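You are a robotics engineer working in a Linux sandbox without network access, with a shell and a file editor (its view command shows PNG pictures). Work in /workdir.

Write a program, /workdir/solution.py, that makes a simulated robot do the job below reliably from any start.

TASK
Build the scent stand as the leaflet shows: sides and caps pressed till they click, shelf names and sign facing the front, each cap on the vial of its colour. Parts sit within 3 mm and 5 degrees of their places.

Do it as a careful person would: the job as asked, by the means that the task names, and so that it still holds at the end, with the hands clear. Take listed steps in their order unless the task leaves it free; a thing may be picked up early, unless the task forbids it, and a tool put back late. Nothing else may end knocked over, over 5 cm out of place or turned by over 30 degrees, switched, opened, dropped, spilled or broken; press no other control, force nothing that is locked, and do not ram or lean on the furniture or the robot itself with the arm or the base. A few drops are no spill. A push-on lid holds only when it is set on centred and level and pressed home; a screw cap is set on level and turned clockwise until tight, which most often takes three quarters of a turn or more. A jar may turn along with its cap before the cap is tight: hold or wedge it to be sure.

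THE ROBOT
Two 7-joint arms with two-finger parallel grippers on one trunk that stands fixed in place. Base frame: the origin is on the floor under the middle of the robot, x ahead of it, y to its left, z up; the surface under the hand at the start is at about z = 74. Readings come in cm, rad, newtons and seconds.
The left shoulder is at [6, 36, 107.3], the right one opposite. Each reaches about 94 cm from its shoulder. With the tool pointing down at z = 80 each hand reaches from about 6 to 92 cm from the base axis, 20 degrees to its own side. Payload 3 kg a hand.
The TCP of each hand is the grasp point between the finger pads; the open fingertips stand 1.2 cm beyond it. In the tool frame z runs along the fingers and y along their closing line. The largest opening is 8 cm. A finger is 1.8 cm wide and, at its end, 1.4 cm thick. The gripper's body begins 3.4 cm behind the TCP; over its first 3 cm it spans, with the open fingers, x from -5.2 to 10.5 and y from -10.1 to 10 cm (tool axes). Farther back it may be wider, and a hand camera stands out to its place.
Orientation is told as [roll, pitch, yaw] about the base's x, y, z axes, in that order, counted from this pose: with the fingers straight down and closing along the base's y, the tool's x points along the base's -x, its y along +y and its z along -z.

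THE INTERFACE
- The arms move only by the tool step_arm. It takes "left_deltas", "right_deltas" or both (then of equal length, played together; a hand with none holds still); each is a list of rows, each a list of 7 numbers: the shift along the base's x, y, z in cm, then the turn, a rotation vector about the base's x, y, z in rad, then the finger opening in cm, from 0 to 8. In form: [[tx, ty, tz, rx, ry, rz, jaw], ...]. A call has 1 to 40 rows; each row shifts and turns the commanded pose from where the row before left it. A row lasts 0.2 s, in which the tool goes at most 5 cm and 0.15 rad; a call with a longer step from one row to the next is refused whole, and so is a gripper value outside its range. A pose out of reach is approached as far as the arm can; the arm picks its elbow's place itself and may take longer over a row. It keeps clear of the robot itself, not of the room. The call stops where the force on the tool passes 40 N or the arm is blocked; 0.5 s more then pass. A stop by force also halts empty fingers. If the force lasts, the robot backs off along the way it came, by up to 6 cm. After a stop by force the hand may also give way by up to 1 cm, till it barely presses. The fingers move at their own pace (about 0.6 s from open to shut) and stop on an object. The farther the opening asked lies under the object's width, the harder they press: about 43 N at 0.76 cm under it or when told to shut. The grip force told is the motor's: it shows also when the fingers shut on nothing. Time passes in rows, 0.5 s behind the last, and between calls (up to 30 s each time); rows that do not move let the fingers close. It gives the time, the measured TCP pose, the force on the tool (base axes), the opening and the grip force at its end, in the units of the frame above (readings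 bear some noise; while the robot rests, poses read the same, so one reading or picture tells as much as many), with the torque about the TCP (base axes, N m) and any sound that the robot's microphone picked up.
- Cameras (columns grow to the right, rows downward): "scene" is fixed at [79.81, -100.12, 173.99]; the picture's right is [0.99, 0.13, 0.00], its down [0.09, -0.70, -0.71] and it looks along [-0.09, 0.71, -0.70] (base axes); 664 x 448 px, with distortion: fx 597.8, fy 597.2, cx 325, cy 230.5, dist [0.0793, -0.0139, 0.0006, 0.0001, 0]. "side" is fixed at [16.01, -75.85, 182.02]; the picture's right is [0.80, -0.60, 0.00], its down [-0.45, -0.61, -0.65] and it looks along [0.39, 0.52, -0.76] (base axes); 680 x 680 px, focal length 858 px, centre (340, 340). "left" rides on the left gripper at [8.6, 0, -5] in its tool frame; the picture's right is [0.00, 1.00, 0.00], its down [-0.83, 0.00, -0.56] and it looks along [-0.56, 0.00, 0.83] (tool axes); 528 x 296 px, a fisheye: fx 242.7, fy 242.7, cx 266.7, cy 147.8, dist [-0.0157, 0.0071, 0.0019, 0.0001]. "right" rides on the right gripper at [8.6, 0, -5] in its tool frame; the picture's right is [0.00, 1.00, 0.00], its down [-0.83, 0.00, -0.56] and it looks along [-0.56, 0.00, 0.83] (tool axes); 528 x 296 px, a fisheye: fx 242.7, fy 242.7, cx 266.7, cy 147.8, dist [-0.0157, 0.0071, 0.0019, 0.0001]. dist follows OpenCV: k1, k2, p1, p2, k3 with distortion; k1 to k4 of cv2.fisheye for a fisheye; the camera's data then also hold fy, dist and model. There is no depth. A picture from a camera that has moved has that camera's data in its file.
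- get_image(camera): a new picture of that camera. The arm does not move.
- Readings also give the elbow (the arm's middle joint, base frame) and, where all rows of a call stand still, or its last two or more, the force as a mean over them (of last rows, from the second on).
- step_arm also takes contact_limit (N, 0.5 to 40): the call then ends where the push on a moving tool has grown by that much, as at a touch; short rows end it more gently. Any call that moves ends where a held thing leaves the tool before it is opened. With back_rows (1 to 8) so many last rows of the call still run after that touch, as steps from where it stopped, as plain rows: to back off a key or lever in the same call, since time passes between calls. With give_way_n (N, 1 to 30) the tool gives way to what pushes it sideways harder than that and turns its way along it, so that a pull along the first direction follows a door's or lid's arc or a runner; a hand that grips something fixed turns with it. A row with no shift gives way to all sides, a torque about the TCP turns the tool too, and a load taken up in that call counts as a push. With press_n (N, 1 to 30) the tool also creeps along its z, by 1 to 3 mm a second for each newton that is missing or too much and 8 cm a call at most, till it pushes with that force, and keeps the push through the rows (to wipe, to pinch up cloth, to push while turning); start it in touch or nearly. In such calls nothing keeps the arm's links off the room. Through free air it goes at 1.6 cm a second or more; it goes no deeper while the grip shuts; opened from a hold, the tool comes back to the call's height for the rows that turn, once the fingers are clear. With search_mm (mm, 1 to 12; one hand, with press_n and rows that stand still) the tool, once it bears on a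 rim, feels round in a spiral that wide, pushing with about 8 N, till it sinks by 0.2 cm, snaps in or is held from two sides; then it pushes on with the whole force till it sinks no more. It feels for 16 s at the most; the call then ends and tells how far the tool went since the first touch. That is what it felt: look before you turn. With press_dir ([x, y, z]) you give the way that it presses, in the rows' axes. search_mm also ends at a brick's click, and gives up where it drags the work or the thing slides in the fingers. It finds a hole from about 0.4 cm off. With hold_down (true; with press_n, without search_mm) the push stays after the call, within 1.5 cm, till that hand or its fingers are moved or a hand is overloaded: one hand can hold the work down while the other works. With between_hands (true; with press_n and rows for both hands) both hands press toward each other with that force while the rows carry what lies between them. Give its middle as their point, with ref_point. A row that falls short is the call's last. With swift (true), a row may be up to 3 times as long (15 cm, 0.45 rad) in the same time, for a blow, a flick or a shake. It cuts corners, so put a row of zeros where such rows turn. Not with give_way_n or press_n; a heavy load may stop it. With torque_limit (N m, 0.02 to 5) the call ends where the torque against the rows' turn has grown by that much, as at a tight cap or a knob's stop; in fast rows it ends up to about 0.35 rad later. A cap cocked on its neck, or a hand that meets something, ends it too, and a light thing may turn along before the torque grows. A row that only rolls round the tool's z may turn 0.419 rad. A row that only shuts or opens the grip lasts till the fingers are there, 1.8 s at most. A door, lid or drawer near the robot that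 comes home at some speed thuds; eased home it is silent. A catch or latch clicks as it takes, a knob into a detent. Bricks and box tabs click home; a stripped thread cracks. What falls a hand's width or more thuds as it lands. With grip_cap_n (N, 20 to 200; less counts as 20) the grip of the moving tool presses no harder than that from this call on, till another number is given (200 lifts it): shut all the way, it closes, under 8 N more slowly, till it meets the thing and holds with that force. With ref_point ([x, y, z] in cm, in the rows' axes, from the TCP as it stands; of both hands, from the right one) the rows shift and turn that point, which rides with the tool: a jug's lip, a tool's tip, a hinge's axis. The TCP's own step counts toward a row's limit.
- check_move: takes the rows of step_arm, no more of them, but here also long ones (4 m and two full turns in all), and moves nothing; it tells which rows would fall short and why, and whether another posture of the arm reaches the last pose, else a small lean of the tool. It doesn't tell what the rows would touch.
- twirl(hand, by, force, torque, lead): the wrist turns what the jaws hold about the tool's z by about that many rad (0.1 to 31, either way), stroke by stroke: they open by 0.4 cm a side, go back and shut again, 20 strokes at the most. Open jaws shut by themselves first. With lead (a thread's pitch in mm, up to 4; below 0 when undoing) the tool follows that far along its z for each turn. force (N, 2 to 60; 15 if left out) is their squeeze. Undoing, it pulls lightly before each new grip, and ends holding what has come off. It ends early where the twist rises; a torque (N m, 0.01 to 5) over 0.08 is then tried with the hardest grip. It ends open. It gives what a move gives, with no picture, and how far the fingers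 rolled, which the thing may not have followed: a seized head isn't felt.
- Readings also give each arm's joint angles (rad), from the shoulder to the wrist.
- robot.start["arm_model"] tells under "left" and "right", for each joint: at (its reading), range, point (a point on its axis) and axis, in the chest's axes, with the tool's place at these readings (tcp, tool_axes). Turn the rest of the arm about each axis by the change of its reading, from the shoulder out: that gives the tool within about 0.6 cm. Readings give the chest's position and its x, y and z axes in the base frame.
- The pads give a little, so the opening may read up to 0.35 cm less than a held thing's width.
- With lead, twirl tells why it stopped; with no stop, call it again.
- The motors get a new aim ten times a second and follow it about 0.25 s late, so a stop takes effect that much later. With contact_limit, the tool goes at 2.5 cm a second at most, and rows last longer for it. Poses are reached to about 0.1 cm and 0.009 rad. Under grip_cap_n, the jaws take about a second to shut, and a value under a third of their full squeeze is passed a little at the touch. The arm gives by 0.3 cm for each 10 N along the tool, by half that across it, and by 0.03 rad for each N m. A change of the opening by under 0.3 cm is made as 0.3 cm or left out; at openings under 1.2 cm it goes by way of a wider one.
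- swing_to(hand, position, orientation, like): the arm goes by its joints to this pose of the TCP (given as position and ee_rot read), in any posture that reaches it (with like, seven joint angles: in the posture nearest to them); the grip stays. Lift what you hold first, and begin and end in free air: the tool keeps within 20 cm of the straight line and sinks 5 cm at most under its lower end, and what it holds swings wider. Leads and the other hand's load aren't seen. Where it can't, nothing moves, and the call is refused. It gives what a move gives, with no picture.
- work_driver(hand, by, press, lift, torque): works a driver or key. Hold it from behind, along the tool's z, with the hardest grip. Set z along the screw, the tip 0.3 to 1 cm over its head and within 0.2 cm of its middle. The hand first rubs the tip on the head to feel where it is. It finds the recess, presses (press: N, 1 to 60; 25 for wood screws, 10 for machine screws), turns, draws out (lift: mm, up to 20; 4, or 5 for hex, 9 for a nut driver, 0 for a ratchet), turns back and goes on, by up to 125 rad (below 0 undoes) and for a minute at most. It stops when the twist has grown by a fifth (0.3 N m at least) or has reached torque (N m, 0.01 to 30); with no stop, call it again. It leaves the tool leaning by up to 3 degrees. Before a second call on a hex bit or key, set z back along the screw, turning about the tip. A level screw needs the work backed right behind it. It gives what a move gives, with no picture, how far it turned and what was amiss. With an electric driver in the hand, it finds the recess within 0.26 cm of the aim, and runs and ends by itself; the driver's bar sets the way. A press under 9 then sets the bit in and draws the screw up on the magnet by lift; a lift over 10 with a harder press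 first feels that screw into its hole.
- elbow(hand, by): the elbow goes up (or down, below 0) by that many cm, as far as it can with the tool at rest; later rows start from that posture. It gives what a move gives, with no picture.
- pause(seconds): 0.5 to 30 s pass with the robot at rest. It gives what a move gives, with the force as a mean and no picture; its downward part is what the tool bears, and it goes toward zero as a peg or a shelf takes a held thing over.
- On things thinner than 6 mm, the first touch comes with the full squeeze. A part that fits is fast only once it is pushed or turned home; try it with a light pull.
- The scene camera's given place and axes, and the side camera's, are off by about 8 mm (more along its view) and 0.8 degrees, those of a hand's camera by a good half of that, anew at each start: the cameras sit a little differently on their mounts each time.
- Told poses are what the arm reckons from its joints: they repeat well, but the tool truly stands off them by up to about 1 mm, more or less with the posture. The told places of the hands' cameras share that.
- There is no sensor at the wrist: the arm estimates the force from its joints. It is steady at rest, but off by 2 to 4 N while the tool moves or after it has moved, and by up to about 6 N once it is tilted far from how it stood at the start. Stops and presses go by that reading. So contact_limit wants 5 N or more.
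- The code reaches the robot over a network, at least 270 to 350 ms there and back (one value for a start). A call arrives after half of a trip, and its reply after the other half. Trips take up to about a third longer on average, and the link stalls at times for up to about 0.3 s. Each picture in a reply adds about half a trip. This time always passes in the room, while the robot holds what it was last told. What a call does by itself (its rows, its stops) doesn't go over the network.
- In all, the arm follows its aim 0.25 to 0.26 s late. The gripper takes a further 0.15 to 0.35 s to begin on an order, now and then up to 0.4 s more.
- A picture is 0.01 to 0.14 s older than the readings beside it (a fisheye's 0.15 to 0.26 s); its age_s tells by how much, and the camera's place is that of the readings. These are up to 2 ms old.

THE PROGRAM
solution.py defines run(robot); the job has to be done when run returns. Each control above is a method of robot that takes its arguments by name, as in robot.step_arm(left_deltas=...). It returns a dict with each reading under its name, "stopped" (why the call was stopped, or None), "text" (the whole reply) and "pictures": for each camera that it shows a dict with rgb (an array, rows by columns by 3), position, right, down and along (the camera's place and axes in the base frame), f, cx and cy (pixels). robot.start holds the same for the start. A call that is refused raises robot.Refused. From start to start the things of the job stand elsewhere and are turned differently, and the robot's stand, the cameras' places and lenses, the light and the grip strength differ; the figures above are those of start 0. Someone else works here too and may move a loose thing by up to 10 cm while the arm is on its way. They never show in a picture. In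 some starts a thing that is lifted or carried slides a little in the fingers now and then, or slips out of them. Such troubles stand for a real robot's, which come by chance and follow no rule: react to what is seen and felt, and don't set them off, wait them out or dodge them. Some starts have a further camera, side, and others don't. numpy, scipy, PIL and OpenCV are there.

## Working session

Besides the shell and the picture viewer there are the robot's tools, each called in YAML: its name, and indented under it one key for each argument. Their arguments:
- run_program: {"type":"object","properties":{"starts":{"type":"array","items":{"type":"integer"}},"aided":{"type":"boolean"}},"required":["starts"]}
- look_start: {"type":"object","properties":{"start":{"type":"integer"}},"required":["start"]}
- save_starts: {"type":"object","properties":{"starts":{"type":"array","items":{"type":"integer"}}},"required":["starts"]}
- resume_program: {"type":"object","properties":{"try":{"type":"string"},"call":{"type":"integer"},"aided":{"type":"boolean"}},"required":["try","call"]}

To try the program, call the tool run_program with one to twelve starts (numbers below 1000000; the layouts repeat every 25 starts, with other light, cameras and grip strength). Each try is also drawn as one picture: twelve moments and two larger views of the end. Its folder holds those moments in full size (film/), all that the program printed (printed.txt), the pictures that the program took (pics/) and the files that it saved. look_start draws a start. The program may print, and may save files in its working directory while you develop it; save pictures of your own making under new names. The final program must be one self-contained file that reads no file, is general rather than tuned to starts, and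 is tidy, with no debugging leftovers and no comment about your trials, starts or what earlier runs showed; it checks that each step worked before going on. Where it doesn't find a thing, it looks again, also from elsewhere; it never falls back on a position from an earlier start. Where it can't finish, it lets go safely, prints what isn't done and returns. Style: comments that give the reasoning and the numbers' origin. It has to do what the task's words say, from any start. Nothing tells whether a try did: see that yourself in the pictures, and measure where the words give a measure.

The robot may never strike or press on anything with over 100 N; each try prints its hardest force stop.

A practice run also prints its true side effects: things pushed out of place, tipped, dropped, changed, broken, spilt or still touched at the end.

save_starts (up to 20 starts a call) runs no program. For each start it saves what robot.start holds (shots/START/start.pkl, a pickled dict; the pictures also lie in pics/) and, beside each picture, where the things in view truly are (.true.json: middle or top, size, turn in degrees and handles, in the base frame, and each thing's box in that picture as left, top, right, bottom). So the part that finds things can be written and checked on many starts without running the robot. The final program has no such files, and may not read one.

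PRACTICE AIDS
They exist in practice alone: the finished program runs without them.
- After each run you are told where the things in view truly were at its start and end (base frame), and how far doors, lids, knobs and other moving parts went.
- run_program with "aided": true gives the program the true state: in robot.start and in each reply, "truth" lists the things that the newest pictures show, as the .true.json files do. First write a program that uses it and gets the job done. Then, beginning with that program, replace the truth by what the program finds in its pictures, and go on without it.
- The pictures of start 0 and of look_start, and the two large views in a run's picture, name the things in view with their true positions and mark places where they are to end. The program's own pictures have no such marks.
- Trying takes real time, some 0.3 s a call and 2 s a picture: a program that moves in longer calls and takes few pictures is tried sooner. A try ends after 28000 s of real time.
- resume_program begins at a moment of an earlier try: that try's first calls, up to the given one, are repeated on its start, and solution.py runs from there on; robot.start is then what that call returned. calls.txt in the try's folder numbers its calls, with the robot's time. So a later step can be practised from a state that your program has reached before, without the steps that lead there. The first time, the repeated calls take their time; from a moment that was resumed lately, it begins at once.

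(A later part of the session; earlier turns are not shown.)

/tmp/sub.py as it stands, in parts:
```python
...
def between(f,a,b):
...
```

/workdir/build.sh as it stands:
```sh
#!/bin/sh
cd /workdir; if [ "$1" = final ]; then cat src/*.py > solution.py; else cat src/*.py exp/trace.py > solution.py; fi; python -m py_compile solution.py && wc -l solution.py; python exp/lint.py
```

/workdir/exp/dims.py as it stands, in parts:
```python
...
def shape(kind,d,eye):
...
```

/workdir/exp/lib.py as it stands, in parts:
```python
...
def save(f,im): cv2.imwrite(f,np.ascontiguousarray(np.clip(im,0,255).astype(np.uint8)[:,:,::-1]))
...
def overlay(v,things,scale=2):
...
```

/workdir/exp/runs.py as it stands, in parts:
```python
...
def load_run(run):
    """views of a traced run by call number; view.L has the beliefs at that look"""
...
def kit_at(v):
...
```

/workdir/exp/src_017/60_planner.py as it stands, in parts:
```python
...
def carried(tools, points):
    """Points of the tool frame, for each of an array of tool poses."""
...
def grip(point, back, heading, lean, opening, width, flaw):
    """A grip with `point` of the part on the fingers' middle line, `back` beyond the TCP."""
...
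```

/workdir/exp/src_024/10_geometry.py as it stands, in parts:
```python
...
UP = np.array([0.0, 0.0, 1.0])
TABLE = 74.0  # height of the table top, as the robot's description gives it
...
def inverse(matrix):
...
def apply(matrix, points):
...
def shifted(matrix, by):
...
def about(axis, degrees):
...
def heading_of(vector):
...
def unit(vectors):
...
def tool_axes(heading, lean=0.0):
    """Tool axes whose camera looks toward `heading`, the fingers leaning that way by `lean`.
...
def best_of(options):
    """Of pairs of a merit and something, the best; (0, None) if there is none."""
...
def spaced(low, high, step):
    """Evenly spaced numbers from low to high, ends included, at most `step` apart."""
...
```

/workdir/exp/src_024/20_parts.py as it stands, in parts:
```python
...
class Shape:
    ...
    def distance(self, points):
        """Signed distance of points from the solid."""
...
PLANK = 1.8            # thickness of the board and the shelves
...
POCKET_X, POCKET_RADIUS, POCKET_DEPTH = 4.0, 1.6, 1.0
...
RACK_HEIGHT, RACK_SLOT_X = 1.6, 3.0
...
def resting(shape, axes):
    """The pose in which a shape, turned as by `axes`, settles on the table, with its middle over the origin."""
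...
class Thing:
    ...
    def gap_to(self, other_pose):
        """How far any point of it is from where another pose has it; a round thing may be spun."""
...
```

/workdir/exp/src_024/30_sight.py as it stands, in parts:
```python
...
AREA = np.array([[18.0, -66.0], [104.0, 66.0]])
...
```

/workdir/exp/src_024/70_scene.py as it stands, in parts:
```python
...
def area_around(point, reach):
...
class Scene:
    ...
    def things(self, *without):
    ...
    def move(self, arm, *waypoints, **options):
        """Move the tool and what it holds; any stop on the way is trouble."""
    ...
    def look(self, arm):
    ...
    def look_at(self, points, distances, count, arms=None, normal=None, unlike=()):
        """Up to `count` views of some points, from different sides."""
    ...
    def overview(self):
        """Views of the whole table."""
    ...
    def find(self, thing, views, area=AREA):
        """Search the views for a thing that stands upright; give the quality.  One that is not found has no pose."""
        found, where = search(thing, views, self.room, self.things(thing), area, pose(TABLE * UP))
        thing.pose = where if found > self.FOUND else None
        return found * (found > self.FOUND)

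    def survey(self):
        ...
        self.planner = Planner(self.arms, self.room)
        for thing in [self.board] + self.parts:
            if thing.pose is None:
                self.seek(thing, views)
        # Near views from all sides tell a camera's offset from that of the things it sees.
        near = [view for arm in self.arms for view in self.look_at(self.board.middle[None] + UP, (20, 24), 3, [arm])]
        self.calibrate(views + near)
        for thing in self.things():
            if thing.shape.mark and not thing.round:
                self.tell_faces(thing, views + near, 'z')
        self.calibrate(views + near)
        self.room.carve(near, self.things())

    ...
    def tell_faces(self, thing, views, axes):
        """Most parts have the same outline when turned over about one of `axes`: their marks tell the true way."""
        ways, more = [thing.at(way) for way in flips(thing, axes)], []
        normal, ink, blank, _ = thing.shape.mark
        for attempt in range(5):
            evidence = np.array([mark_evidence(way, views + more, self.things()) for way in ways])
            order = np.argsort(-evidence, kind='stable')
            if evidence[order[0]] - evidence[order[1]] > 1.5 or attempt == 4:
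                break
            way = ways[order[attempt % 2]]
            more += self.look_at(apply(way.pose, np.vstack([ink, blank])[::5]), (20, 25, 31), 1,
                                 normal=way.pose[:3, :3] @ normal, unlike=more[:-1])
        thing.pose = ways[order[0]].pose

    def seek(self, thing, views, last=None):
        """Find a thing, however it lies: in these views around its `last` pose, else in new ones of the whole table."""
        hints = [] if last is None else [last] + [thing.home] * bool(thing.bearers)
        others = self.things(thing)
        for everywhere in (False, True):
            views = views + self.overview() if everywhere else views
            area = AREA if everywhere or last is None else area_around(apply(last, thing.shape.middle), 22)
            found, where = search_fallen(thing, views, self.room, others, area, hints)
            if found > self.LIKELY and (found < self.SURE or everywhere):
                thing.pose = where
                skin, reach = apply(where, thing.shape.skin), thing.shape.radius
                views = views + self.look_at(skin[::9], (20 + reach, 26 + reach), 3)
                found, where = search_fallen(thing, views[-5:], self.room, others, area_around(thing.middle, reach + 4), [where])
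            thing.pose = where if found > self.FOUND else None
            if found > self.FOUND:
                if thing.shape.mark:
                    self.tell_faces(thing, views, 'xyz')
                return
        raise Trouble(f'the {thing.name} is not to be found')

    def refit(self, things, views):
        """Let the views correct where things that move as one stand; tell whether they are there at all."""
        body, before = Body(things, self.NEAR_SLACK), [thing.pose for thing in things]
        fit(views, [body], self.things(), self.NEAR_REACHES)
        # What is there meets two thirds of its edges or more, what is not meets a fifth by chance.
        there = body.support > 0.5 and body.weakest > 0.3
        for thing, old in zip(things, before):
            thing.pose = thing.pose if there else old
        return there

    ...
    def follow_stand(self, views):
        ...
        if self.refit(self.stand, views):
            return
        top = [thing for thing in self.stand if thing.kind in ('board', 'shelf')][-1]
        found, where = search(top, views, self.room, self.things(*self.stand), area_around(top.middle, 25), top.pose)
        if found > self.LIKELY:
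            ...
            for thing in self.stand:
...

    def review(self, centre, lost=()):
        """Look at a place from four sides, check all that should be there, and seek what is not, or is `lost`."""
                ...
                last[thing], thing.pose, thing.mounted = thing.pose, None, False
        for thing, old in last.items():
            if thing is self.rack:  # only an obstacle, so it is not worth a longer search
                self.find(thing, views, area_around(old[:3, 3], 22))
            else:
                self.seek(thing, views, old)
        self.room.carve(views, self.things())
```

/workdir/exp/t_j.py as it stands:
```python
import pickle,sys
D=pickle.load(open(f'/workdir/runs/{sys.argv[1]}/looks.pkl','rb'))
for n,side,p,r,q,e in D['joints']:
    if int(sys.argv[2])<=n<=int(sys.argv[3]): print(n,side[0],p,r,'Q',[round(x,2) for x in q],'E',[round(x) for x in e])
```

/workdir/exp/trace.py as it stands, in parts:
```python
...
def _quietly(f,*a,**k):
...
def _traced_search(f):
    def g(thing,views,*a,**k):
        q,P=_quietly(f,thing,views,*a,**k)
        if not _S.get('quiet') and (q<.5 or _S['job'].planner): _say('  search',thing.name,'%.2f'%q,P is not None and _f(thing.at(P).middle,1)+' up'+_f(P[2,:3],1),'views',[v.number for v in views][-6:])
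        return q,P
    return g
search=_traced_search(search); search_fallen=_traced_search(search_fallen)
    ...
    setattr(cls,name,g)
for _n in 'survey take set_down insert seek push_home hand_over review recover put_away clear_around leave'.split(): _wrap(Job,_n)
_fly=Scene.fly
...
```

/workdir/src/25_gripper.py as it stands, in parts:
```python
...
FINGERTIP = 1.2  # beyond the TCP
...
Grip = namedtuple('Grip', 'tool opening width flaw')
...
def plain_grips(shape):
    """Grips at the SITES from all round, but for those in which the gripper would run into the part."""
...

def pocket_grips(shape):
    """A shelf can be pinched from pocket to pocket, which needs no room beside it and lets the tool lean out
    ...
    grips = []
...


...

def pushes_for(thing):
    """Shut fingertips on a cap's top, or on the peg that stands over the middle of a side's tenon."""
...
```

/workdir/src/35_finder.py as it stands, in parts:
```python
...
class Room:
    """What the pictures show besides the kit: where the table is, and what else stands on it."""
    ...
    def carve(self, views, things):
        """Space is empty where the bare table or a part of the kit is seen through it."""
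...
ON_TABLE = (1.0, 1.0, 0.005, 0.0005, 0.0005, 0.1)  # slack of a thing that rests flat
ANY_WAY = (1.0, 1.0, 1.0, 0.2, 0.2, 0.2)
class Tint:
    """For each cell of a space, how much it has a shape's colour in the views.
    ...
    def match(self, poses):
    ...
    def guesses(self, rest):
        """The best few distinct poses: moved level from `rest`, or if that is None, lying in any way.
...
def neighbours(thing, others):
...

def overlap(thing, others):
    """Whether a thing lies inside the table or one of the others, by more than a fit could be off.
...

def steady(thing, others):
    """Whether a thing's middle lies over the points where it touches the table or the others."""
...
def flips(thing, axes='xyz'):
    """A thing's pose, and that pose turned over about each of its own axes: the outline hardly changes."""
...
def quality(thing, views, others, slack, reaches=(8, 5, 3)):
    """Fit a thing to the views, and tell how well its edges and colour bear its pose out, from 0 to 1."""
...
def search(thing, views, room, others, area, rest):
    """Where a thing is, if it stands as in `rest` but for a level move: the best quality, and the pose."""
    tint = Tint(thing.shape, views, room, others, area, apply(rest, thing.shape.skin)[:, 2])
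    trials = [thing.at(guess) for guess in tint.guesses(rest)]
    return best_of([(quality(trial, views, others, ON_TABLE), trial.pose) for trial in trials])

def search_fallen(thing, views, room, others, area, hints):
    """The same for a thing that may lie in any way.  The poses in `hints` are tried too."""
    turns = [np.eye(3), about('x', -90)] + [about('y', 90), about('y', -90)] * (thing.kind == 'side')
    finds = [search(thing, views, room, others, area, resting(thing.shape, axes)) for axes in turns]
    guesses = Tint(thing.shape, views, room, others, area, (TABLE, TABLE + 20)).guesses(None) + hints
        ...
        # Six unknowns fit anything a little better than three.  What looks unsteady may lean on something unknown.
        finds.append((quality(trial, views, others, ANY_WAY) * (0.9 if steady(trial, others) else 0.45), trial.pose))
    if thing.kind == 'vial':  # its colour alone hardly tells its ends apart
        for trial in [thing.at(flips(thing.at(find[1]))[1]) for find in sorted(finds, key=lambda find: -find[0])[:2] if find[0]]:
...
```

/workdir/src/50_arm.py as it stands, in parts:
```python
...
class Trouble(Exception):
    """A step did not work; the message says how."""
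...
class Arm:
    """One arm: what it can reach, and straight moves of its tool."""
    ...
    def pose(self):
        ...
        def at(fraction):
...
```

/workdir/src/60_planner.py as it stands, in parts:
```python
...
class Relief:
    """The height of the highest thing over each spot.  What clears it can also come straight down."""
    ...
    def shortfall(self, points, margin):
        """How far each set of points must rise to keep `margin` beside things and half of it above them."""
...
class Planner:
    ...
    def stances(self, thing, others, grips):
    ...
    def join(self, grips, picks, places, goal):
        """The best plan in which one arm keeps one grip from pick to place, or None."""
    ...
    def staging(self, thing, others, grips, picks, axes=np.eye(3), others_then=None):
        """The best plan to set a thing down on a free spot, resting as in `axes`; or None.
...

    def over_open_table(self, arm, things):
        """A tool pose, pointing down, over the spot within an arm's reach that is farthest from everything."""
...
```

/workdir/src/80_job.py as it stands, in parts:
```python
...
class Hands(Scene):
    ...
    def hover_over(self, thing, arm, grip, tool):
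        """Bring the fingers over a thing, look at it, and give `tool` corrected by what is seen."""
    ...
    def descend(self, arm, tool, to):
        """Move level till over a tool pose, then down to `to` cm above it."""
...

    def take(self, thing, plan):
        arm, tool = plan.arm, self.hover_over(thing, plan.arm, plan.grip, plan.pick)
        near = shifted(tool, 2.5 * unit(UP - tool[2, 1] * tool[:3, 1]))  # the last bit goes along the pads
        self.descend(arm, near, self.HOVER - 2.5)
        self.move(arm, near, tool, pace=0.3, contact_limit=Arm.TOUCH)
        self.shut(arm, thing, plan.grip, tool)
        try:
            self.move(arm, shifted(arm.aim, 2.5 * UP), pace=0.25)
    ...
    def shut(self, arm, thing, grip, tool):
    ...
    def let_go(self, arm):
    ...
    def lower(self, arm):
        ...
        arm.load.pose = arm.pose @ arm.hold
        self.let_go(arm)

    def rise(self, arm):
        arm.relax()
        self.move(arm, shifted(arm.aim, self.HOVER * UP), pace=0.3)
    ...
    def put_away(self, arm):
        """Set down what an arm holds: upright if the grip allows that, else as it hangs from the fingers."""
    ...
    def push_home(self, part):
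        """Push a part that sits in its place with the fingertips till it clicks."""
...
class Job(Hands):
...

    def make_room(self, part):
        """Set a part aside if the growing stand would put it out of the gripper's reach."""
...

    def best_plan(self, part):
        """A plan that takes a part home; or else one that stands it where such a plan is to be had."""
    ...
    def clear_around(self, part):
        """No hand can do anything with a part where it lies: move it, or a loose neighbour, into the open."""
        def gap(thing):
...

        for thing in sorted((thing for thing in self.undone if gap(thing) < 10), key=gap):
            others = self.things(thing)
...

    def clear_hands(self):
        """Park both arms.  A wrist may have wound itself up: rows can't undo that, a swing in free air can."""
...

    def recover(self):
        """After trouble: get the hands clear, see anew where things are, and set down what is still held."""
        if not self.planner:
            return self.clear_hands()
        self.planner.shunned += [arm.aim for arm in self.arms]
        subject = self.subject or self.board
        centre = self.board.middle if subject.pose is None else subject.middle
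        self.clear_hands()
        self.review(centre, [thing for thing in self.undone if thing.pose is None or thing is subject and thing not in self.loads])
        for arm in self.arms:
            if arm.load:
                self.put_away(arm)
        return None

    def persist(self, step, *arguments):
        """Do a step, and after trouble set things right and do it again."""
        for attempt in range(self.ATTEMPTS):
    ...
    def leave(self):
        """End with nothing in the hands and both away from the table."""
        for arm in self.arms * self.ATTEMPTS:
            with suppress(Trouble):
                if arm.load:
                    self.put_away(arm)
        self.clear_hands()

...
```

```bash
cd /workdir && python - <<'E'
from exp.runs import *
ims=[]
for run,n in (('025_start52',45),('025_start63',44),('025_start60',44)):
    arms,V,D=load_run(run); v=V[n]; ims.append(cv2.resize(v.rgb[130:296,130:400],None,fx=2.5,fy=2.5,interpolation=cv2.INTER_CUBIC)*1.3)
save('v/a.png',np.vstack([np.hstack(ims[:2]),np.hstack([ims[2],ims[2]*0])]))
E
grep -B1 -A9 "take pink shelf" runs/022_start13/log.txt | head -14 | cut -c1-170; python exp/t_j.py 025_start52 42 48
```

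```text
 121.3 c36 {'board': '[68.6 1.0]-89', 'rack': '[59.3 38.2]-84', 'left side': '[59.6 35.2]-84', 'right side': '[59.0 41.2]-84', 'brown shelf': '[62.6 26.9]-4', 'pink shelf
 121.3 c36 take pink shelf left 0.20 h-10 l24 > h180 l24 grip[-8.1 -0.3 2.4][45 8 74]
 133.2 c38    fit 38 pink shelf [0.06 -0.06 0.03] [-0.0 -0.0 0.0] s0.98/0.96 n213
 139.7 c40      l {'contact_limit': 7.0} [87.20 9.31 76.40] F [0.0 -0.1 0.2] open 6.8 
 142.0 c41      l  [87.20 9.29 76.36] F [0.5 0.0 -0.1] open 5.67 
 143.6 c43    held 43 pink shelf [-0.03 -0.01 -0.05] [-0.2 8.7 -0.1] s0.74
 143.6 c43 set_down left 0.20 h-10 l24 > h180 l24 grip[-8.1 -0.3 2.4][45 8 74]
 152.0 c44      l  [45.20 -0.69 84.51] F [1.6 0.9 -1.8] open 0.0 stopped in row 32 (left hand): the held thing left the tool heard: thud
 153.1 c45      l  [45.18 -0.68 84.50] F [1.3 1.1 -1.9] open 0.0 
 154.1 c46      l  [45.18 -0.68 84.50] F [1.3 1.2 -1.8] open 0.0 
 154.1 c46 !! set_down the pink shelf slipped out of the fingers
--
 600.5 c223    fit 223 brown shelf [-0.10 0.07 -0.08] [-0.6 0.1 0.3] s0.74/0.69 n194
 600.5 c223 take pink shelf right 1.00 h-171 l4 > h1 l4 grip[-0.0 -0.1 2.2][68 1 81]
42 r [86.12, -5.33, 76.34] [0.0, 0.555, -3.133] Q [0.35, 1.33, 0.03, 0.89, -0.5, 0.45, -2.4] E [37, -24, 107]
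43 r [86.22, -5.28, 76.66] [-0.002, 0.56, -3.133] Q [0.35, 1.32, 0.03, 0.89, -0.5, 0.44, -2.4] E [37, -25, 107]
44 r [86.2, -5.27, 79.19] [0.0, 0.56, -3.133] Q [0.35, 1.25, 0.03, 0.96, -0.5, 0.45, -2.4] E [37, -24, 110]
46 r [68.39, -4.26, 93.56] [-0.119, 0.036, 1.918] Q [0.44, 0.55, 0.05, 1.68, -0.11, 0.81, -1.37] E [27, -26, 130]
47 r [68.37, -4.24, 93.59] [-0.119, 0.036, 1.92] Q [0.44, 0.55, 0.05, 1.68, -0.11, 0.81, -1.37] E [27, -26, 130]
48 r [68.37, -4.24, 93.58] [-0.119, 0.036, 1.92] Q [0.44, 0.55, 0.05, 1.68, -0.11, 0.81, -1.37] E [27, -26, 130]
```

View /workdir/v/a.png

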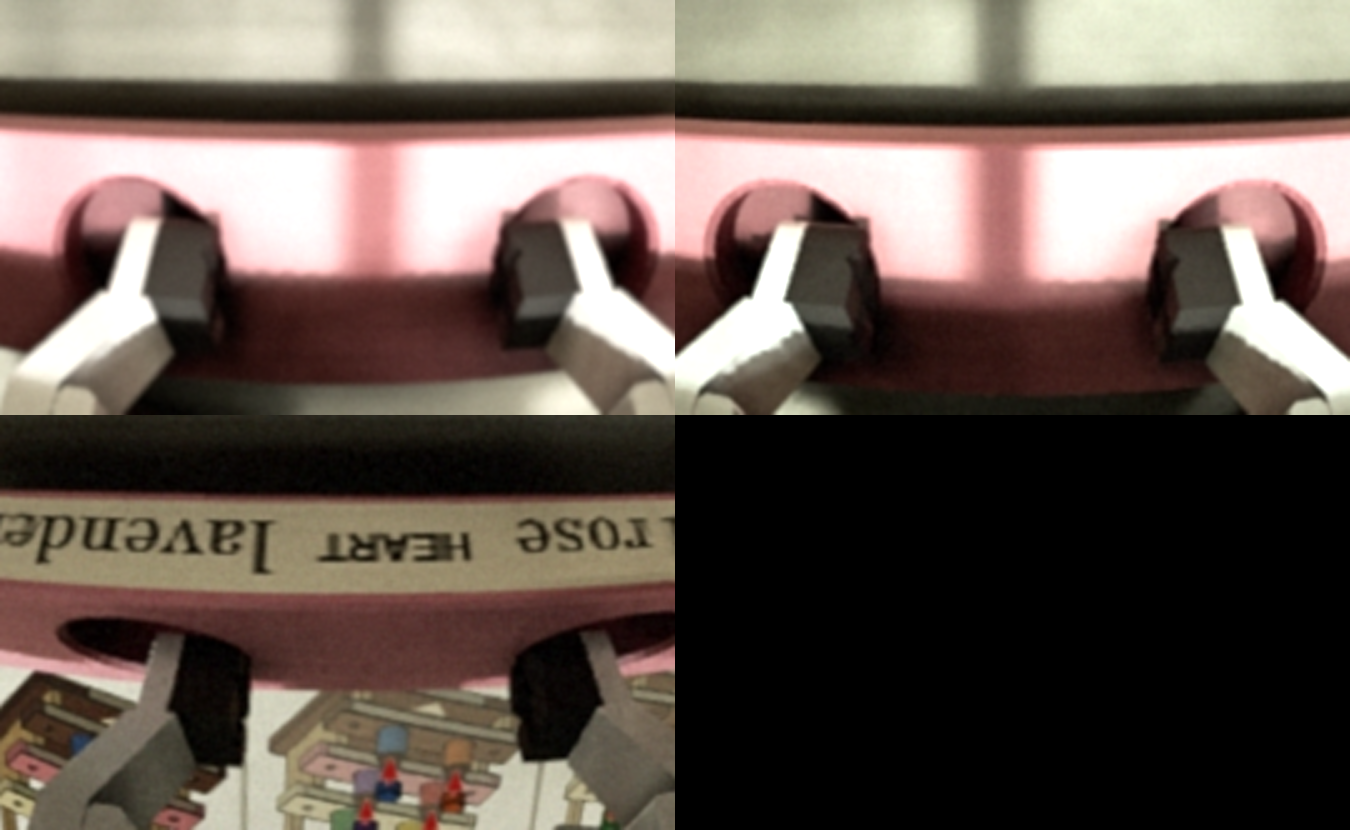

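```bash
cd /workdir && python - <<'E'
import re,glob,collections
S=collections.defaultdict(list)
for f in sorted(glob.glob('runs/02[245]*_start*/log.txt')+glob.glob('runs/019*_start*/log.txt')):
    L=open(f).read().split('\n')
    for i,l in enumerate(L):
        m=re.search(r'c(\d+) take (?:\w+ )?(shelf|side|sign|vial|cap) (\w+) ([\d.]+) h(-?\d+) l(-?\d+) >',l)
        if not m: continue
        j=i+1; seg=[]
        while j<len(L) and not re.search(r'c\d+ (take|recover|review)| held ',L[j]): seg.append(L[j]); j+=1
        o=[float(x) for s in seg for x in re.findall(r'open ([\d.]+)',s)]
        if len(o)>1 and ' held ' in L[j]:
            S[m[2],round(o[-2],1)].append(o[-1])
            if m[2]=='shelf' and abs(o[-1]-4.74)<.05 and o[-2]>6.4: print(f,l[:80])
for k,v in sorted(S.items()): print(k,len(v),min(v),sorted(v)[len(v)//2],max(v))
E
```

```text
runs/019_start1/log.txt  124.8 c36 take pink shelf right 0.20 h-179 l-32 > h135 l-32 grip[0.0 -0.4 2.4][
runs/019_start8/log.txt  359.1 c134 take cream shelf left 0.80 h90 l-28 > h-0 l-28 grip[0.0 0.4 2.4][40 
runs/022_start1/log.txt  123.3 c36 take pink shelf right 0.14 h1 l24 > h180 l24 grip[-0.0 -0.3 2.4][48 -
runs/022_start2/log.txt  124.6 c36 take pink shelf right 0.33 h-180 l-32 > h0 l-32 grip[0.0 -0.4 2.4][42
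runs/022_start7/log.txt  807.6 c294 take cream shelf left 0.80 h93 l-28 > h-0 l-28 grip[0.0 0.4 2.4][30 
runs/024_start44/log.txt  128.6 c36 take pink shelf right 0.74 h6 l20 > h180 l20 grip[-0.0 -0.3 2.4][42 2
runs/025_start52/log.txt  119.3 c36 take pink shelf right 0.33 h-180 l-32 > h0 l-32 grip[0.0 -0.4 2.4][40
runs/025_start60/log.txt  123.8 c36 take pink shelf right 0.68 h3 l20 > h180 l20 grip[-0.0 -0.3 2.4][42 -
runs/025_start63/log.txt  117.2 c36 take pink shelf left 0.13 h170 l-32 > h0 l-32 grip[0.0 -0.4 2.4][45 8
('cap', 4.0) 227 2.55 2.59 2.64
('shelf', 6.0) 6 4.78 4.79 4.79
('shelf', 6.1) 68 4.75 4.79 4.8
('shelf', 6.2) 1 4.79 4.79 4.79
('shelf', 6.5) 27 5.29 5.32 5.37
('shelf', 6.6) 66 4.72 5.33 5.37
('shelf', 6.8) 11 5.62 5.66 5.67
('shelf', 6.9) 3 5.64 5.65 5.66
('side', 1.2) 1 1.19 1.19 1.19
('side', 2.4) 1 1.18 1.18 1.18
('side', 2.5) 93 1.18 1.2 1.22
('side', 3.1) 1 1.78 1.78 1.78
('side', 7.2) 1 5.74 5.74 5.74
('sign', 3.0) 1 1.78 1.78 1.78
('sign', 3.1) 65 1.75 1.8 1.81
('sign', 3.2) 6 1.79 1.8 1.8
('sign', 5.5) 1 4.14 4.14 4.14
('vial', 4.2) 11 2.86 2.96 3.01
('vial', 4.3) 222 2.86 2.94 3.01
('vial', 4.4) 2 2.99 2.99 2.99
('vial', 7.1) 1 5.92 5.92 5.92
```

```bash
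cd /workdir && cp -r src exp/src_025 && python - <<'E'
from exp.sub import *
# --- grips
old=between('25_gripper.py','def pocket_grips(shape):','def pushes_for(thing):')
sub('25_gripper.py',old,'''def pocket_grips(shape, leans, ends):
    """A shelf can be pinched from pocket to pocket, which needs no room beside it and lets the tool lean out
    to a far one; or, less firmly, from a pocket to one of its `ends`."""
    wall = np.sqrt(POCKET_RADIUS ** 2 - 0.9 ** 2)  # where a finger's two corners meet a pocket's wall
    inner, outer, end = POCKET_X - wall, POCKET_X + wall, shape.high[0]
    pinches = [(0, 2 * inner, 0.3)] + [(sign * (outer + end) / 2, end - outer, 1.2) for sign in ends]
    grips = []
    for (x, width, flaw), heading, lean in itertools.product(pinches, (90, -90), leans):
        axes = tool_axes(heading, lean)
        corner = np.array([x, 0, PLANK - POCKET_DEPTH + 0.15])  # the fingers' lowest corner just clears the floor
        tcp = corner + (0.9 * abs(axes[2, 0]) - 0.45 * axes[2, 2]) * UP - (FINGERTIP - 0.45) * axes[:, 2]
        grips.append(Grip(pose(tcp, axes), width + 1.2, width, flaw + (lean / 35) ** 2))
    return grips


def grips_for(thing):
    """Leaning by over 20 degrees, a finger has only one corner in a pocket: a squeeze would drive it up the wall."""
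    pockets = thing.kind == 'shelf' and thing.upright
    return plain_grips(thing.shape) + (pocket_grips(thing.shape, range(-20, 21, 4), (-1, 1)) if pockets else [])


def hooks_for(shelf):
    """Without a squeeze, that one corner is enough to slide a shelf over the table."""
    return pocket_grips(shelf.shape, range(-40, 41, 4), ())


''')
# --- finder
old=between('35_finder.py','def overlap(thing, others):','def steady(thing, others):')
sub('35_finder.py',old,'''def core_of(thing):
    """Points a little under a thing's skin: they are inside it even if its fit is off."""
    return apply(thing.pose, thing.shape.skin - 0.35 * thing.shape.normals)


# The shapes have no holes, so these reach some way into each other.
MATES = ({'side', 'rack'}, {'side', 'board'}, {'side', 'shelf'}, {'side', 'sign'}, {'shelf', 'vial'}, {'vial', 'cap'})


def overlap(thing, others):
    """Whether a thing lies inside the table or one of the others."""
    for other in neighbours(thing, others):
        inside = other.shape.distance(apply(inverse(other.pose), core_of(thing))) < -0.2
        if inside.mean() > (0.45 if {thing.kind, other.kind} in MATES else 0.08):
            return True
    return apply(thing.pose, thing.shape.skin)[:, 2].min() < TABLE - 0.4


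def beneath(thing, other):
    """Whether some of a thing lies inside another or under it, so that it could not be lifted alone."""
    columns = core_of(thing)[:, None] + np.arange(0, 20, 0.8)[:, None] * UP  # steps finer than the thinnest part
    return other.shape.distance(apply(inverse(other.pose), columns)).min() < -0.1


''')
sub('35_finder.py','''    """Where a thing is, if it stands as in `rest` but for a level move: the best quality, and the pose."""''',
'''    """Where a thing may be, if it stands as in `rest` but for a level move: pairs of a quality and a pose."""''')
sub('35_finder.py','''    return best_of([(quality(trial, views, others, ON_TABLE), trial.pose) for trial in trials])''',
'''    return [(quality(trial, views, others, ON_TABLE), trial.pose) for trial in trials]''')
sub('35_finder.py','''    finds = [search(thing, views, room, others, area, resting(thing.shape, axes)) for axes in turns]''',
'''    finds = [find for axes in turns for find in search(thing, views, room, others, area, resting(thing.shape, axes))]''')
sub('35_finder.py','''trial.pose))
    return best_of(finds)''','''trial.pose))
    return finds''')
# --- planner
sub('60_planner.py','''    def over_open_table(self, arm, things):''','''    def dragging(self, shelf, others):
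        """A plan that slides a shelf by its pockets, up to 6 cm, to where it can be taken best; or None."""
        hooks, relief, options = hooks_for(shelf), Relief(self.room, others), []
        picks = self.stances(shelf, others, hooks)
        for heading in range(0, 360, 30):
            way = np.array([shifted(shelf.pose, by * about('z', heading)[:, 0]) for by in spaced(0.5, 6, 0.5)])
            free = np.minimum.accumulate(relief.shortfall(carried(way, shelf.shape.skin), 0.4) < 0)
            for goal in way[free][-1:]:
                plan = self.join(hooks, picks, self.stances(shelf.at(goal), others, hooks), goal)
                options += [(self.picks(shelf.at(goal), others)[1].merits.max(initial=0), plan)] if plan else []
        merit, plan = best_of(options)
        return plan if merit > self.picks(shelf, others)[1].merits.max(initial=0) else None

    def over_open_table(self, arm, things):''')
# --- scene
sub('70_scene.py','''found, where = search(thing, views, self.room, self.things(thing), area, pose(TABLE * UP))''',
'''found, where = best_of(search(thing, views, self.room, self.things(thing), area, pose(TABLE * UP)))''')
sub('70_scene.py','''        found, where = search(top, views, self.room, self.things(*self.stand), area_around(top.middle, 25), top.pose)''',
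'''        area = area_around(top.middle, 25)
        found, where = best_of(search(top, views, self.room, self.things(*self.stand), area, top.pose))''')
old=between('70_scene.py','    def seek(self, thing, views, last=None):','    def refit(self, things, views):')
sub('70_scene.py',old,'''    def seek(self, thing, views, last=None):
        """Find a thing, however it lies: in these views around its `last` pose, else in new ones of the whole table."""
        hints = [] if last is None else [last] + [thing.home] * bool(thing.bearers)
        others, reach = self.things(thing), thing.shape.radius
        for everywhere in (False, True):
            views = views + self.overview() if everywhere else views
            area = AREA if everywhere or last is None else area_around(apply(last, thing.shape.middle), 22)
            finds, tried = search_fallen(thing, views, self.room, others, area, hints), []
            for found, where in sorted(finds, key=lambda find: -find[0]):
                middle = thing.at(where).middle
                if found < self.LIKELY or len(tried) == 3:
                    break
                if any(np.linalg.norm(middle - other) < 2 + reach / 2 for other in tried):
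                    continue
                tried.append(middle)
                near = []
                if found < self.SURE or everywhere:  # from afar, other things of its colour may look like it
                    thing.pose = where
                    near = self.look_at(apply(where, thing.shape.skin[::9]), (20 + reach, 26 + reach), 3)
                    found, where = best_of(search_fallen(thing, (views + near)[-5:], self.room, others,
                                                         area_around(middle, reach + 4), [where]))
                thing.pose = where if found > self.FOUND else None
                if found > self.FOUND:
                    return self.tell_faces(thing, views + near, 'xyz')
        raise Trouble(f'the {thing.name} is not to be found')

''')
sub('70_scene.py','''        ways, more = [thing.at(way) for way in flips(thing, axes)], []
''','''        if not thing.shape.mark:
            return
        ways, more = [thing.at(way) for way in flips(thing, axes)], []
''')
sub('70_scene.py','''            if thing.shape.mark and not thing.round:
''','''            if not thing.round:
''')
sub('70_scene.py','''        for thing, old in last.items():
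            if thing is self.rack:  # only an obstacle, so it is not worth a longer search
                self.find(thing, views, area_around(old[:3, 3], 22))
            else:
                self.seek(thing, views, old)
''','''        if self.rack in last:  # first, as sides may stand in it; it is only an obstacle, so not worth a longer search
            self.find(self.rack, views, area_around(last.pop(self.rack)[:3, 3], 22))
        for thing, old in last.items():
            self.seek(thing, views, old)
''')
# --- job
sub('80_job.py','''    def take(self, thing, plan):
        arm, tool = plan.arm, self.hover_over(thing, plan.arm, plan.grip, plan.pick)
        near = shifted(tool, 2.5 * unit(UP - tool[2, 1] * tool[:3, 1]))  # the last bit goes along the pads
        self.descend(arm, near, self.HOVER - 2.5)
        self.move(arm, near, tool, pace=0.3, contact_limit=Arm.TOUCH)
        self.shut(arm, thing, plan.grip, tool)
''','''    def reach_for(self, thing, plan):
        """Bring the open fingers to their places at a thing, and give the tool's pose there."""
        arm, tool = plan.arm, self.hover_over(thing, plan.arm, plan.grip, plan.pick)
        near = shifted(tool, 2.5 * unit(UP - tool[2, 1] * tool[:3, 1]))  # the last bit goes along the pads
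        self.descend(arm, near, self.HOVER - 2.5)
        self.move(arm, near, tool, pace=0.3, contact_limit=Arm.TOUCH)
        return tool

    def drag(self, shelf, plan):
        arm, way = plan.arm, (plan.goal - shelf.pose)[:3, 3]
        tool = self.reach_for(shelf, plan)
        # The fingers have 0.5 cm of play in the pockets.
        self.move(arm, shifted(tool, way + 0.5 * unit(way)), pace=0.1, contact_limit=Arm.TOUCH)
        shelf.pose = shifted(shelf.pose, way)
        self.rise(arm)
        self.check_left(arm, shelf)

    def check_left(self, arm, thing):
        """Look at what a hand has just left on the table."""
        if not self.refit([thing], [self.look(arm)]):
            raise Trouble(f'the {thing.name} did not stay where it was left')

    def take(self, thing, plan):
        arm = plan.arm
        self.shut(arm, thing, plan.grip, self.reach_for(thing, plan))
''')
sub('80_job.py','''        self.let_go(arm)
        if not self.refit([thing], [self.look(arm)]):
            raise Trouble(f'the {thing.name} did not stay where it was set down')
''','''        self.let_go(arm)
        self.check_left(arm, thing)
''')
old=between('80_job.py','    def make_room(self, part):','    def best_plan(self, part):')
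sub('80_job.py',old,'''    def carry_out(self, part, plan, finish):
        fallen = not part.upright
        self.take(part, plan)
        finish(plan)
        if fallen:  # it may have lain on the mark that tells its faces apart
            self.review(part.middle, [part])

    def set_aside(self, part, then=None):
        """Move a part into the open; tell whether a hand could.

        Best is upright on a spot from which it can go home, among the things that will be there `then`.
        """
        others = self.things(part)
        picks = self.planner.picks(part, others)
        plan = (self.planner.staging(part, others, *picks, others_then=then or others)
                or self.planner.staging(part, others, *picks, part.pose[:3, :3]))
        if plan:
            self.carry_out(part, plan, self.set_down)
        return bool(plan)

    def slide(self, part):
        """Slide a shelf to where it is easier to take; tell whether a hand could."""
        plan = part.kind == 'shelf' and part.upright and self.planner.dragging(part, self.things(part))
        if plan:
            self.drag(part, plan)
        return bool(plan)

    def make_room(self, part):
        """Set a part aside if the growing stand would put it out of the gripper's reach."""
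        def access(things):
            return self.planner.picks(part, things)[1].scores.max(initial=0)

        earlier = self.parts[:self.parts.index(part)]
        others, then = self.things(part), self.things(part, *earlier) + [thing.at(thing.home) for thing in earlier]
        if max(access(others), access(then)) < self.FAIR:
            self.slide(part)
        if access(then) < min(0.5, access(others)):
            self.set_aside(part, then)

''')
old=between('80_job.py','        for thing in sorted((thing for thing in self.undone if gap(thing) < 10), key=gap):','    def clear_hands(self):')
sub('80_job.py',old,'''        near = sorted((thing for thing in self.undone if gap(thing) < 10), key=gap)
        if not (self.slide(part) or any(map(self.set_aside, near))):
            raise Trouble(f'no hand can get at the {part.name}')

    def advance(self):
        """Bring the first part that is not mounted one step nearer to it."""
        part, *later = self.undone
        self.subject = part
        if part.gap_to(part.home) < self.SEATED * (1 + part.clicks):
            if part.clicks:
                self.push_home(part)
            else:
                part.pose, part.mounted = part.home, True
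            return
        # What has fallen on the part would be lifted with it, and what lies on the stand would be built in.
        if any(self.set_aside(thing) for thing in later if beneath(part, thing) or beneath(thing, part.at(part.home))):
            return
        plan, finish = self.best_plan(part)
        if plan:
            self.carry_out(part, plan, finish)
        else:
            self.clear_around(part)

    def empty_hands(self):
        for arm in self.arms:
            if arm.load:
                self.rise(arm)
                self.put_away(arm)

''')
old=between('80_job.py','    def recover(self):','    def persist(self, step, *arguments):')
sub('80_job.py',old,'''    def recover(self):
        """After trouble: set down what is still held, get the hands clear, and see anew where things are."""
        if not self.planner:
            self.clear_hands()
            return
        self.planner.shunned += [arm.aim for arm in self.arms]
        subject = self.subject or self.board
        centre = self.board.middle if subject.pose is None else subject.middle
        lost = [thing for thing in self.undone if thing.pose is None or thing is subject and thing not in self.loads]
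        try:
            self.empty_hands()
        finally:
            self.clear_hands()
        self.review(centre, lost)

''')
sub('80_job.py','''        for arm in self.arms * self.ATTEMPTS:
            with suppress(Trouble):
                if arm.load:
                    self.put_away(arm)
''','''        for _ in range(self.ATTEMPTS):
            with suppress(Trouble):
                self.empty_hands()
''')
s=open('exp/trace.py').read()
s=s.replace("""        q,P=_quietly(f,thing,views,*a,**k)
""","""        finds=_quietly(f,thing,views,*a,**k); q,P=best_of(finds)
""").replace("""        return q,P
    return g""","""        return finds
    return g""").replace("clear_around leave'","clear_around drag leave'")
open('exp/trace.py','w').write(s)
E
./build.sh
```

```text
2339 solution.py
UNDEFINED {'default_rng', 'uniform', 'choice', 'gumbel'}
long lines [459, 863, 1218, 1432, 1491]
```

```bash
cd /workdir && python - <<'E'
from exp.sub import *
sub('80_job.py',between('80_job.py','        def access(things):','    def best_plan(self, part):'),'''        def access():
            return [self.planner.picks(part, things)[1].scores.max(initial=0) for things in (self.things(part), then)]

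        earlier = self.parts[:self.parts.index(part)]
        then = self.things(part, *earlier) + [thing.at(thing.home) for thing in earlier]
        now, later = access()
        if max(now, later) < self.FAIR and self.slide(part):
            now, later = access()
        if later < min(0.5, now):
            self.set_aside(part, then)

''')
E
./build.sh; cat > exp/t_rack.py <<'E'
from exp.runs import *
for run,ns,before in (('025_start58',[83,85,87,89],75),('025_start59',[68,71,74,76],60)):
    arms,V,D=load_run(run); room=Room([v for n,v in V.items() if n<23]); views=[V[n] for n in ns]
    kit,things=kit_at(views[0]); t=kit['left side']; last=V[before].tool@V[before].L['hold']
    r=kit['right side']; print(run,'right is there %.2f'%quality(r.at(r.pose),views,[x for x in things if x is not r],np.repeat([0.1,0.02],3),(3,2.5)))
    def top(t,others,last):
        f=sorted(search_fallen(t,views,room,others,area_around(apply(last,t.shape.middle),22),[last,t.home]),key=lambda f:-f[0])
        print('  ',t.name,[('%.2f'%q,t.at(P).middle.round(1).tolist(),P[2,:3].round(2).tolist(),round(heading_of(P[:3,0]))) for q,P in f[:3]]); return f[0][1]
    top(t,things,last)
    print(' everything displaced by 8 cm'); rack=kit['rack']; rest=[x for x in things if x.kind not in('side','rack')]
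    q,P=best_of(search(rack,views,room,rest,area_around(rack.pose[:3,3]+(6,5,0),22),pose(TABLE*UP))); print('   rack %.2f'%q,P[:2,3].round(1),rack.pose[:2,3].round(1),round(heading_of(P[:3,0])))
    P=top(t,rest+[rack],shifted(last,(6,5,0))); top(r,rest+[rack,t.at(P)],shifted(r.pose,(6,5,0)))
E
python -m exp.t_rack
```

```text
2340 solution.py
UNDEFINED {'uniform', 'gumbel', 'default_rng', 'choice'}
long lines [459, 863, 1218, 1432, 1491]
025_start58 right is there 0.86
   left side [('0.44', [65.4, 32.5, 83.6], [-0.01, 0.0, 1.0], -73), ('0.22', [78.1, 36.3, 81.9], [-0.0, 0.0, 1.0], 105), ('0.19', [60.6, 31.5, 84.9], [0.07, -0.97, 0.21], 129)]
 everything displaced by 8 cm
   rack 0.71 [64.4 35.4] [64.5 35.4] -73
   left side [('0.22', [75.0, 44.1, 83.3], [-0.06, -1.0, 0.06], -50), ('0.22', [74.5, 44.5, 82.7], [-0.0, -1.0, -0.0], -42), ('0.20', [78.2, 36.0, 81.9], [-0.0, 0.0, 1.0], 103)]
   right side [('0.18', [78.6, 37.1, 81.9], [-0.0, 0.0, 1.0], 110), ('0.17', [78.6, 36.9, 81.9], [-0.0, 0.0, 1.0], 108), ('0.16', [77.7, 36.8, 82.7], [0.0, -1.0, 0.0], -70)]
025_start59 right is there 0.80
   left side [('0.27', [67.0, 32.6, 81.9], [0.0, 0.0, 1.0], -86), ('0.21', [81.7, 36.0, 82.7], [-0.0, -1.0, 0.0], -57), ('0.18', [64.9, 31.7, 81.9], [0.0, 0.0, 1.0], -98)]
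 everything displaced by 8 cm
   rack 0.26 [69.9 35.3] [69.6 35.4] -175
   left side [('0.32', [69.6, 39.8, 81.9], [-0.0, 0.0, 1.0], -97), ('0.26', [69.5, 40.0, 81.9], [-0.0, -0.0, 1.0], -100), ('0.23', [65.5, 38.1, 81.9], [-0.0, 0.0, 1.0], -97)]
   right side [('0.20', [81.7, 36.0, 82.7], [-0.0, -1.0, -0.0], -57), ('0.19', [81.6, 36.2, 82.7], [0.0, -1.0, 0.0], -54), ('0.19', [82.2, 35.2, 81.9], [0.0, -0.0, 1.0], 116)]
```

```bash
cd /workdir && nproc; cat > exp/t_prep.py <<'E'
"""replays the planning of a whole job on the real survey of a run"""
from exp.runs import *
def job_of(run):
    arms,V,D=load_run(run); sv=[v for n,v in V.items() if n<23]; near=[v for n,v in V.items() if 23<=n<=36]
    first=V[min(n for n in V if n>36)]; kit,things=kit_at(first); room=Room(sv); room.carve(sv,things); room.carve(near,things)
    j=Job.__new__(Job); j.arms=[arms['right'],arms['left']]; j.board=kit['board']; j.rack=kit['rack']; j.parts=list(kit.values())[2:]; j.room=room; j.planner=Planner(j.arms,room); j.subject=None
    return j
def lean(T): return np.degrees(np.arcsin(np.clip(-T[2,0],-1,1)))
def n(t): return t.name[:2]+t.kind[:3]
if __name__=='__main__':
  for run in sys.argv[1:]:
    j=job_of(run); out=[]; t0=time.time()
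    def take(t,p): j.cur=t
    def set_down(p): out.append('%s aside %.2f l%.0f f%.1f'%(n(j.cur),p.score,lean(p.pick),p.grip.flaw)); j.cur.pose=p.goal
    def drag(t,p): out.append('DRAG %s %s %.2f l%.0f'%(n(t),(p.goal-t.pose)[:2,3].round(1),p.score,lean(p.pick))); t.pose=p.goal
    def insert(p):
        if p.score<.5: out.append('%s %.2f'%(n(j.cur),p.score))
        j.cur.pose=j.cur.home; j.cur.mounted=True
    j.take,j.set_down,j.drag,j.insert=take,set_down,drag,insert; j.hand_over=lambda p:(out.append('HANDOVER'),insert(p))
    try:
        for t in j.parts: j.make_room(t)
        out.append('//')
        for k in range(40):
            if j.undone: j.advance()
    except Trouble as e: out.append('TROUBLE %s'%e)
    print(run[:3]+'/'+run.split('start')[1],*out,'left %d'%len(j.undone) if j.undone else '','%.0fs'%(time.time()-t0),sep=' | ',flush=True)
E
ls runs | grep -E '^02[245]' | OMP_NUM_THREADS=1 timeout 570 xargs -P $(nproc) -n 1 python -m exp.t_prep 2>&1 | sed 's/ 0\./ ./g; s/f0\./f./g' | sort
```

```text
2
022/1 | pishe aside .59 l20 f1.5 | sisig aside .75 l-10 f.4 | // | crshe aside .58 l4 f.3 |  | 26s
022/10 | pishe aside .65 l20 f.6 | // | crshe .40 |  | 22s
022/12 | // | lesid aside .83 l0 f.7 | risid aside 1.00 l10 f.5 |  | 26s
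022/13 | DRAG pishe [-2.6  1.5] .11 l-36 | pishe aside .34 l20 f.6 | sisig aside .84 l-5 f.2 | // | risid aside 1.00 l-0 f.7 |  | 28s
022/14 | pishe aside 1.00 l16 f.5 | // | crshe aside .80 l12 f.4 | sisig .40 |  | 25s
022/15 | pishe aside .80 l20 f.6 | sisig aside .87 l-5 f.2 | // | risid aside .88 l5 f.7 | crshe aside .80 l4 f1.2 |  | 24s
022/16 | pishe aside .60 l20 f.6 | sisig aside .75 l-5 f.4 | // |  | 25s
022/17 | pishe aside .75 l20 f.6 | sisig aside .90 l-20 f.1 | // | crshe aside .80 l-16 f.5 |  | 27s
022/18 | pishe aside 1.00 l16 f.5 | // | risid aside 1.00 l-0 f.7 | crshe aside .80 l-0 f1.2 |  | 24s
022/2 | DRAG pishe [-2.5  4.3] .20 l-36 | pishe aside .80 l20 f1.5 | sisig aside .80 l-10 f.4 | orvia aside .80 l20 f.1 | // | lesid aside 1.00 l-0 f.7 |  | 25s
022/4 | // |  | 23s
022/7 | sisig aside 1.00 l-5 f.2 | // | crshe aside .75 l12 f.4 |  | 22s
024/25 | pishe aside .69 l20 f.6 | // | risid aside 1.00 l0 f.7 | crshe aside .80 l20 f.6 | sisig .44 |  | 22s
024/28 | pishe aside .66 l20 f1.5 | sisig aside .86 l-5 f.2 | // | crshe aside .60 l12 f.4 |  | 25s
024/30 | pishe aside 1.00 l16 f.5 | orvia aside .60 l15 f.1 | // | lesid .42 | crshe aside .90 l-0 f.3 | sisig aside .60 l-10 f.9 |  | 29s
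024/31 | // | pishe aside .80 l4 f1.2 |  | 25s
024/33 | pishe aside .76 l20 f1.5 | sisig aside .80 l-5 f.2 | // | crshe aside .80 l16 f.5 |  | 23s
024/36 | pishe aside .80 l12 f.4 | // | crshe aside .76 l-4 f1.2 |  | 24s
024/44 | pishe aside .74 l20 f.6 | sisig aside 1.00 l-10 f.4 | // | orvia .40 |  | 22s
024/45 | pishe aside .32 l20 f1.5 | // |  | 23s
024/46 | sisig aside .99 l-15 f.0 | // | pishe aside .46 l-20 f1.5 |  | 26s
024/47 | pishe aside .80 l16 f.5 | sisig aside 1.00 l-20 f.2 | // | grvia .42 |  | 21s
024/48 | pishe aside .60 l20 f.6 | sisig aside .80 l0 f.4 | // | crshe .40 | grvia .37 |  | 22s
024/49 | pishe aside .62 l20 f.6 | sisig aside 1.00 l-10 f.0 | // | crshe aside .80 l12 f.4 |  | 24s
025/51 | pishe aside .56 l20 f1.5 | sisig aside .80 l-5 f.4 | // | crshe aside .64 l8 f.4 |  | 22s
025/52 | DRAG pishe [-2.5  4.3] .20 l-36 | pishe aside .80 l20 f1.5 | sisig aside .80 l-10 f.4 | orvia aside .82 l15 f.1 | // | lesid aside .97 l5 f.7 |  | 23s
025/53 | pishe aside .64 l20 f1.5 | sisig aside .84 l-5 f.2 | // | crshe aside .80 l16 f.5 |  | 24s
025/54 | // |  | 23s
025/57 | pishe aside .60 l8 f.4 | sisig aside .83 l-0 f.2 | // | crshe aside .80 l12 f.4 |  | 22s
025/58 | pishe aside .77 l20 f1.5 | sisig aside .80 l-5 f.2 | // | crshe aside .80 l16 f.5 |  | 22s
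025/59 | pishe aside 1.00 l20 f.6 | // | crshe aside 1.00 l-20 f.6 | sisig aside .60 l-20 f.9 |  | 25s
025/60 | pishe aside .68 l20 f.6 | // |  | 20s
025/62 | // | lesid aside 1.00 l-55 f.9 | risid aside 1.00 l10 f.5 |  | 22s
025/63 | DRAG pishe [-2.6  1.5] .13 l-32 | pishe aside .34 l20 f.6 | sisig aside .80 l-5 f.2 | // | risid aside 1.00 l-0 f.7 | crshe .40 |  | 26s
025/64 | pishe aside 1.00 l16 f.5 | // | crshe aside .80 l12 f.4 | sisig .40 |  | 24s
025/65 | pishe aside .80 l20 f.6 | sisig aside .75 l-0 f.2 | // | risid aside .88 l5 f.7 | crshe aside .80 l-0 f1.2 |  | 24s
```

```bash
cd /workdir && cat > exp/t_rack2.py <<'E'
from exp.runs import *
ims=[]
for run,ns,before in (('025_start58',[83,85,87,89],75),('025_start59',[68,71,74,76],60)):
    arms,V,D=load_run(run); room=Room([v for n,v in V.items() if n<23]); views=[V[n] for n in ns]
    kit,things=kit_at(views[0]); t=kit['left side']; rack=kit['rack']; best=(0,None)
    for x in (-3,3):
      for yaw in (0,180):
        for dz in (0,.5,1):
            tr=t.at(rack.pose@pose((x,0,RACK_HEIGHT+dz),about('z',yaw))); t0=time.time(); q=quality(tr,views,things,ANY_WAY)
            if q>.2: print(run,x,yaw,dz,'%.2f'%q,tr.middle.round(1),tr.pose[2,:3].round(2),steady(tr,things),'%.2fs'%(time.time()-t0))
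            best=max(best,(q,tr),key=lambda b:b[0])
    tint=Tint(t.shape,views,room,things,area_around(rack.middle,22),(TABLE,TABLE+20)); print('  tint of truth %.2f'%tint.match(np.array([best[1].pose]))[0],'guesses',tint.match(np.array(tint.guesses(None))).round(2))
    ims.append(np.hstack([overlay(v,things+[best[1]],1.5)[60:400,200:600] for v in views]))
save('v/a.png',np.vstack(ims))
E
python -m exp.t_rack2
```

```text
025_start58 3 0 0 0.79 [65.3 32.5 82.5] [-0. -0.  1.] True 0.15s
025_start58 3 0 0.5 0.79 [65.3 32.5 82.5] [-0. -0.  1.] True 0.09s
025_start58 3 0 1 0.79 [65.3 32.5 82.5] [-0. -0.  1.] True 0.09s
025_start58 3 180 0 0.25 [65.1 32.5 82.5] [-0.02 -0.03  1.  ] True 0.09s
025_start58 3 180 0.5 0.26 [65.1 32.5 82.5] [-0.02 -0.03  1.  ] True 0.09s
025_start58 3 180 1 0.24 [65.1 32.5 82.5] [ 0.   -0.02  1.  ] True 0.09s
  tint of truth 0.24 guesses [0.53 0.52 0.51 0.51 0.49 0.23 0.23 0.22 0.21 0.2 ]
025_start59 3 0 0 0.77 [69.3 32.5 83. ] [-0.    0.09  1.  ] True 0.14s
025_start59 3 0 0.5 0.77 [69.3 32.5 83. ] [-0.    0.09  1.  ] True 0.09s
025_start59 3 0 1 0.77 [69.3 32.5 82.9] [-0.    0.09  1.  ] True 0.10s
025_start59 3 180 0 0.25 [70.  32.3 82.5] [ 0.02 -0.01  1.  ] True 0.09s
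025_start59 3 180 0.5 0.23 [69.9 32.4 82.9] [-0.02 -0.02  1.  ] True 0.09s
025_start59 3 180 1 0.20 [69.9 32.4 83.7] [ 0.02 -0.01  1.  ] True 0.09s
  tint of truth 0.31 guesses [0.47 0.47 0.47 0.46 0.45 0.24 0.23 0.21 0.2  0.2 ]
```

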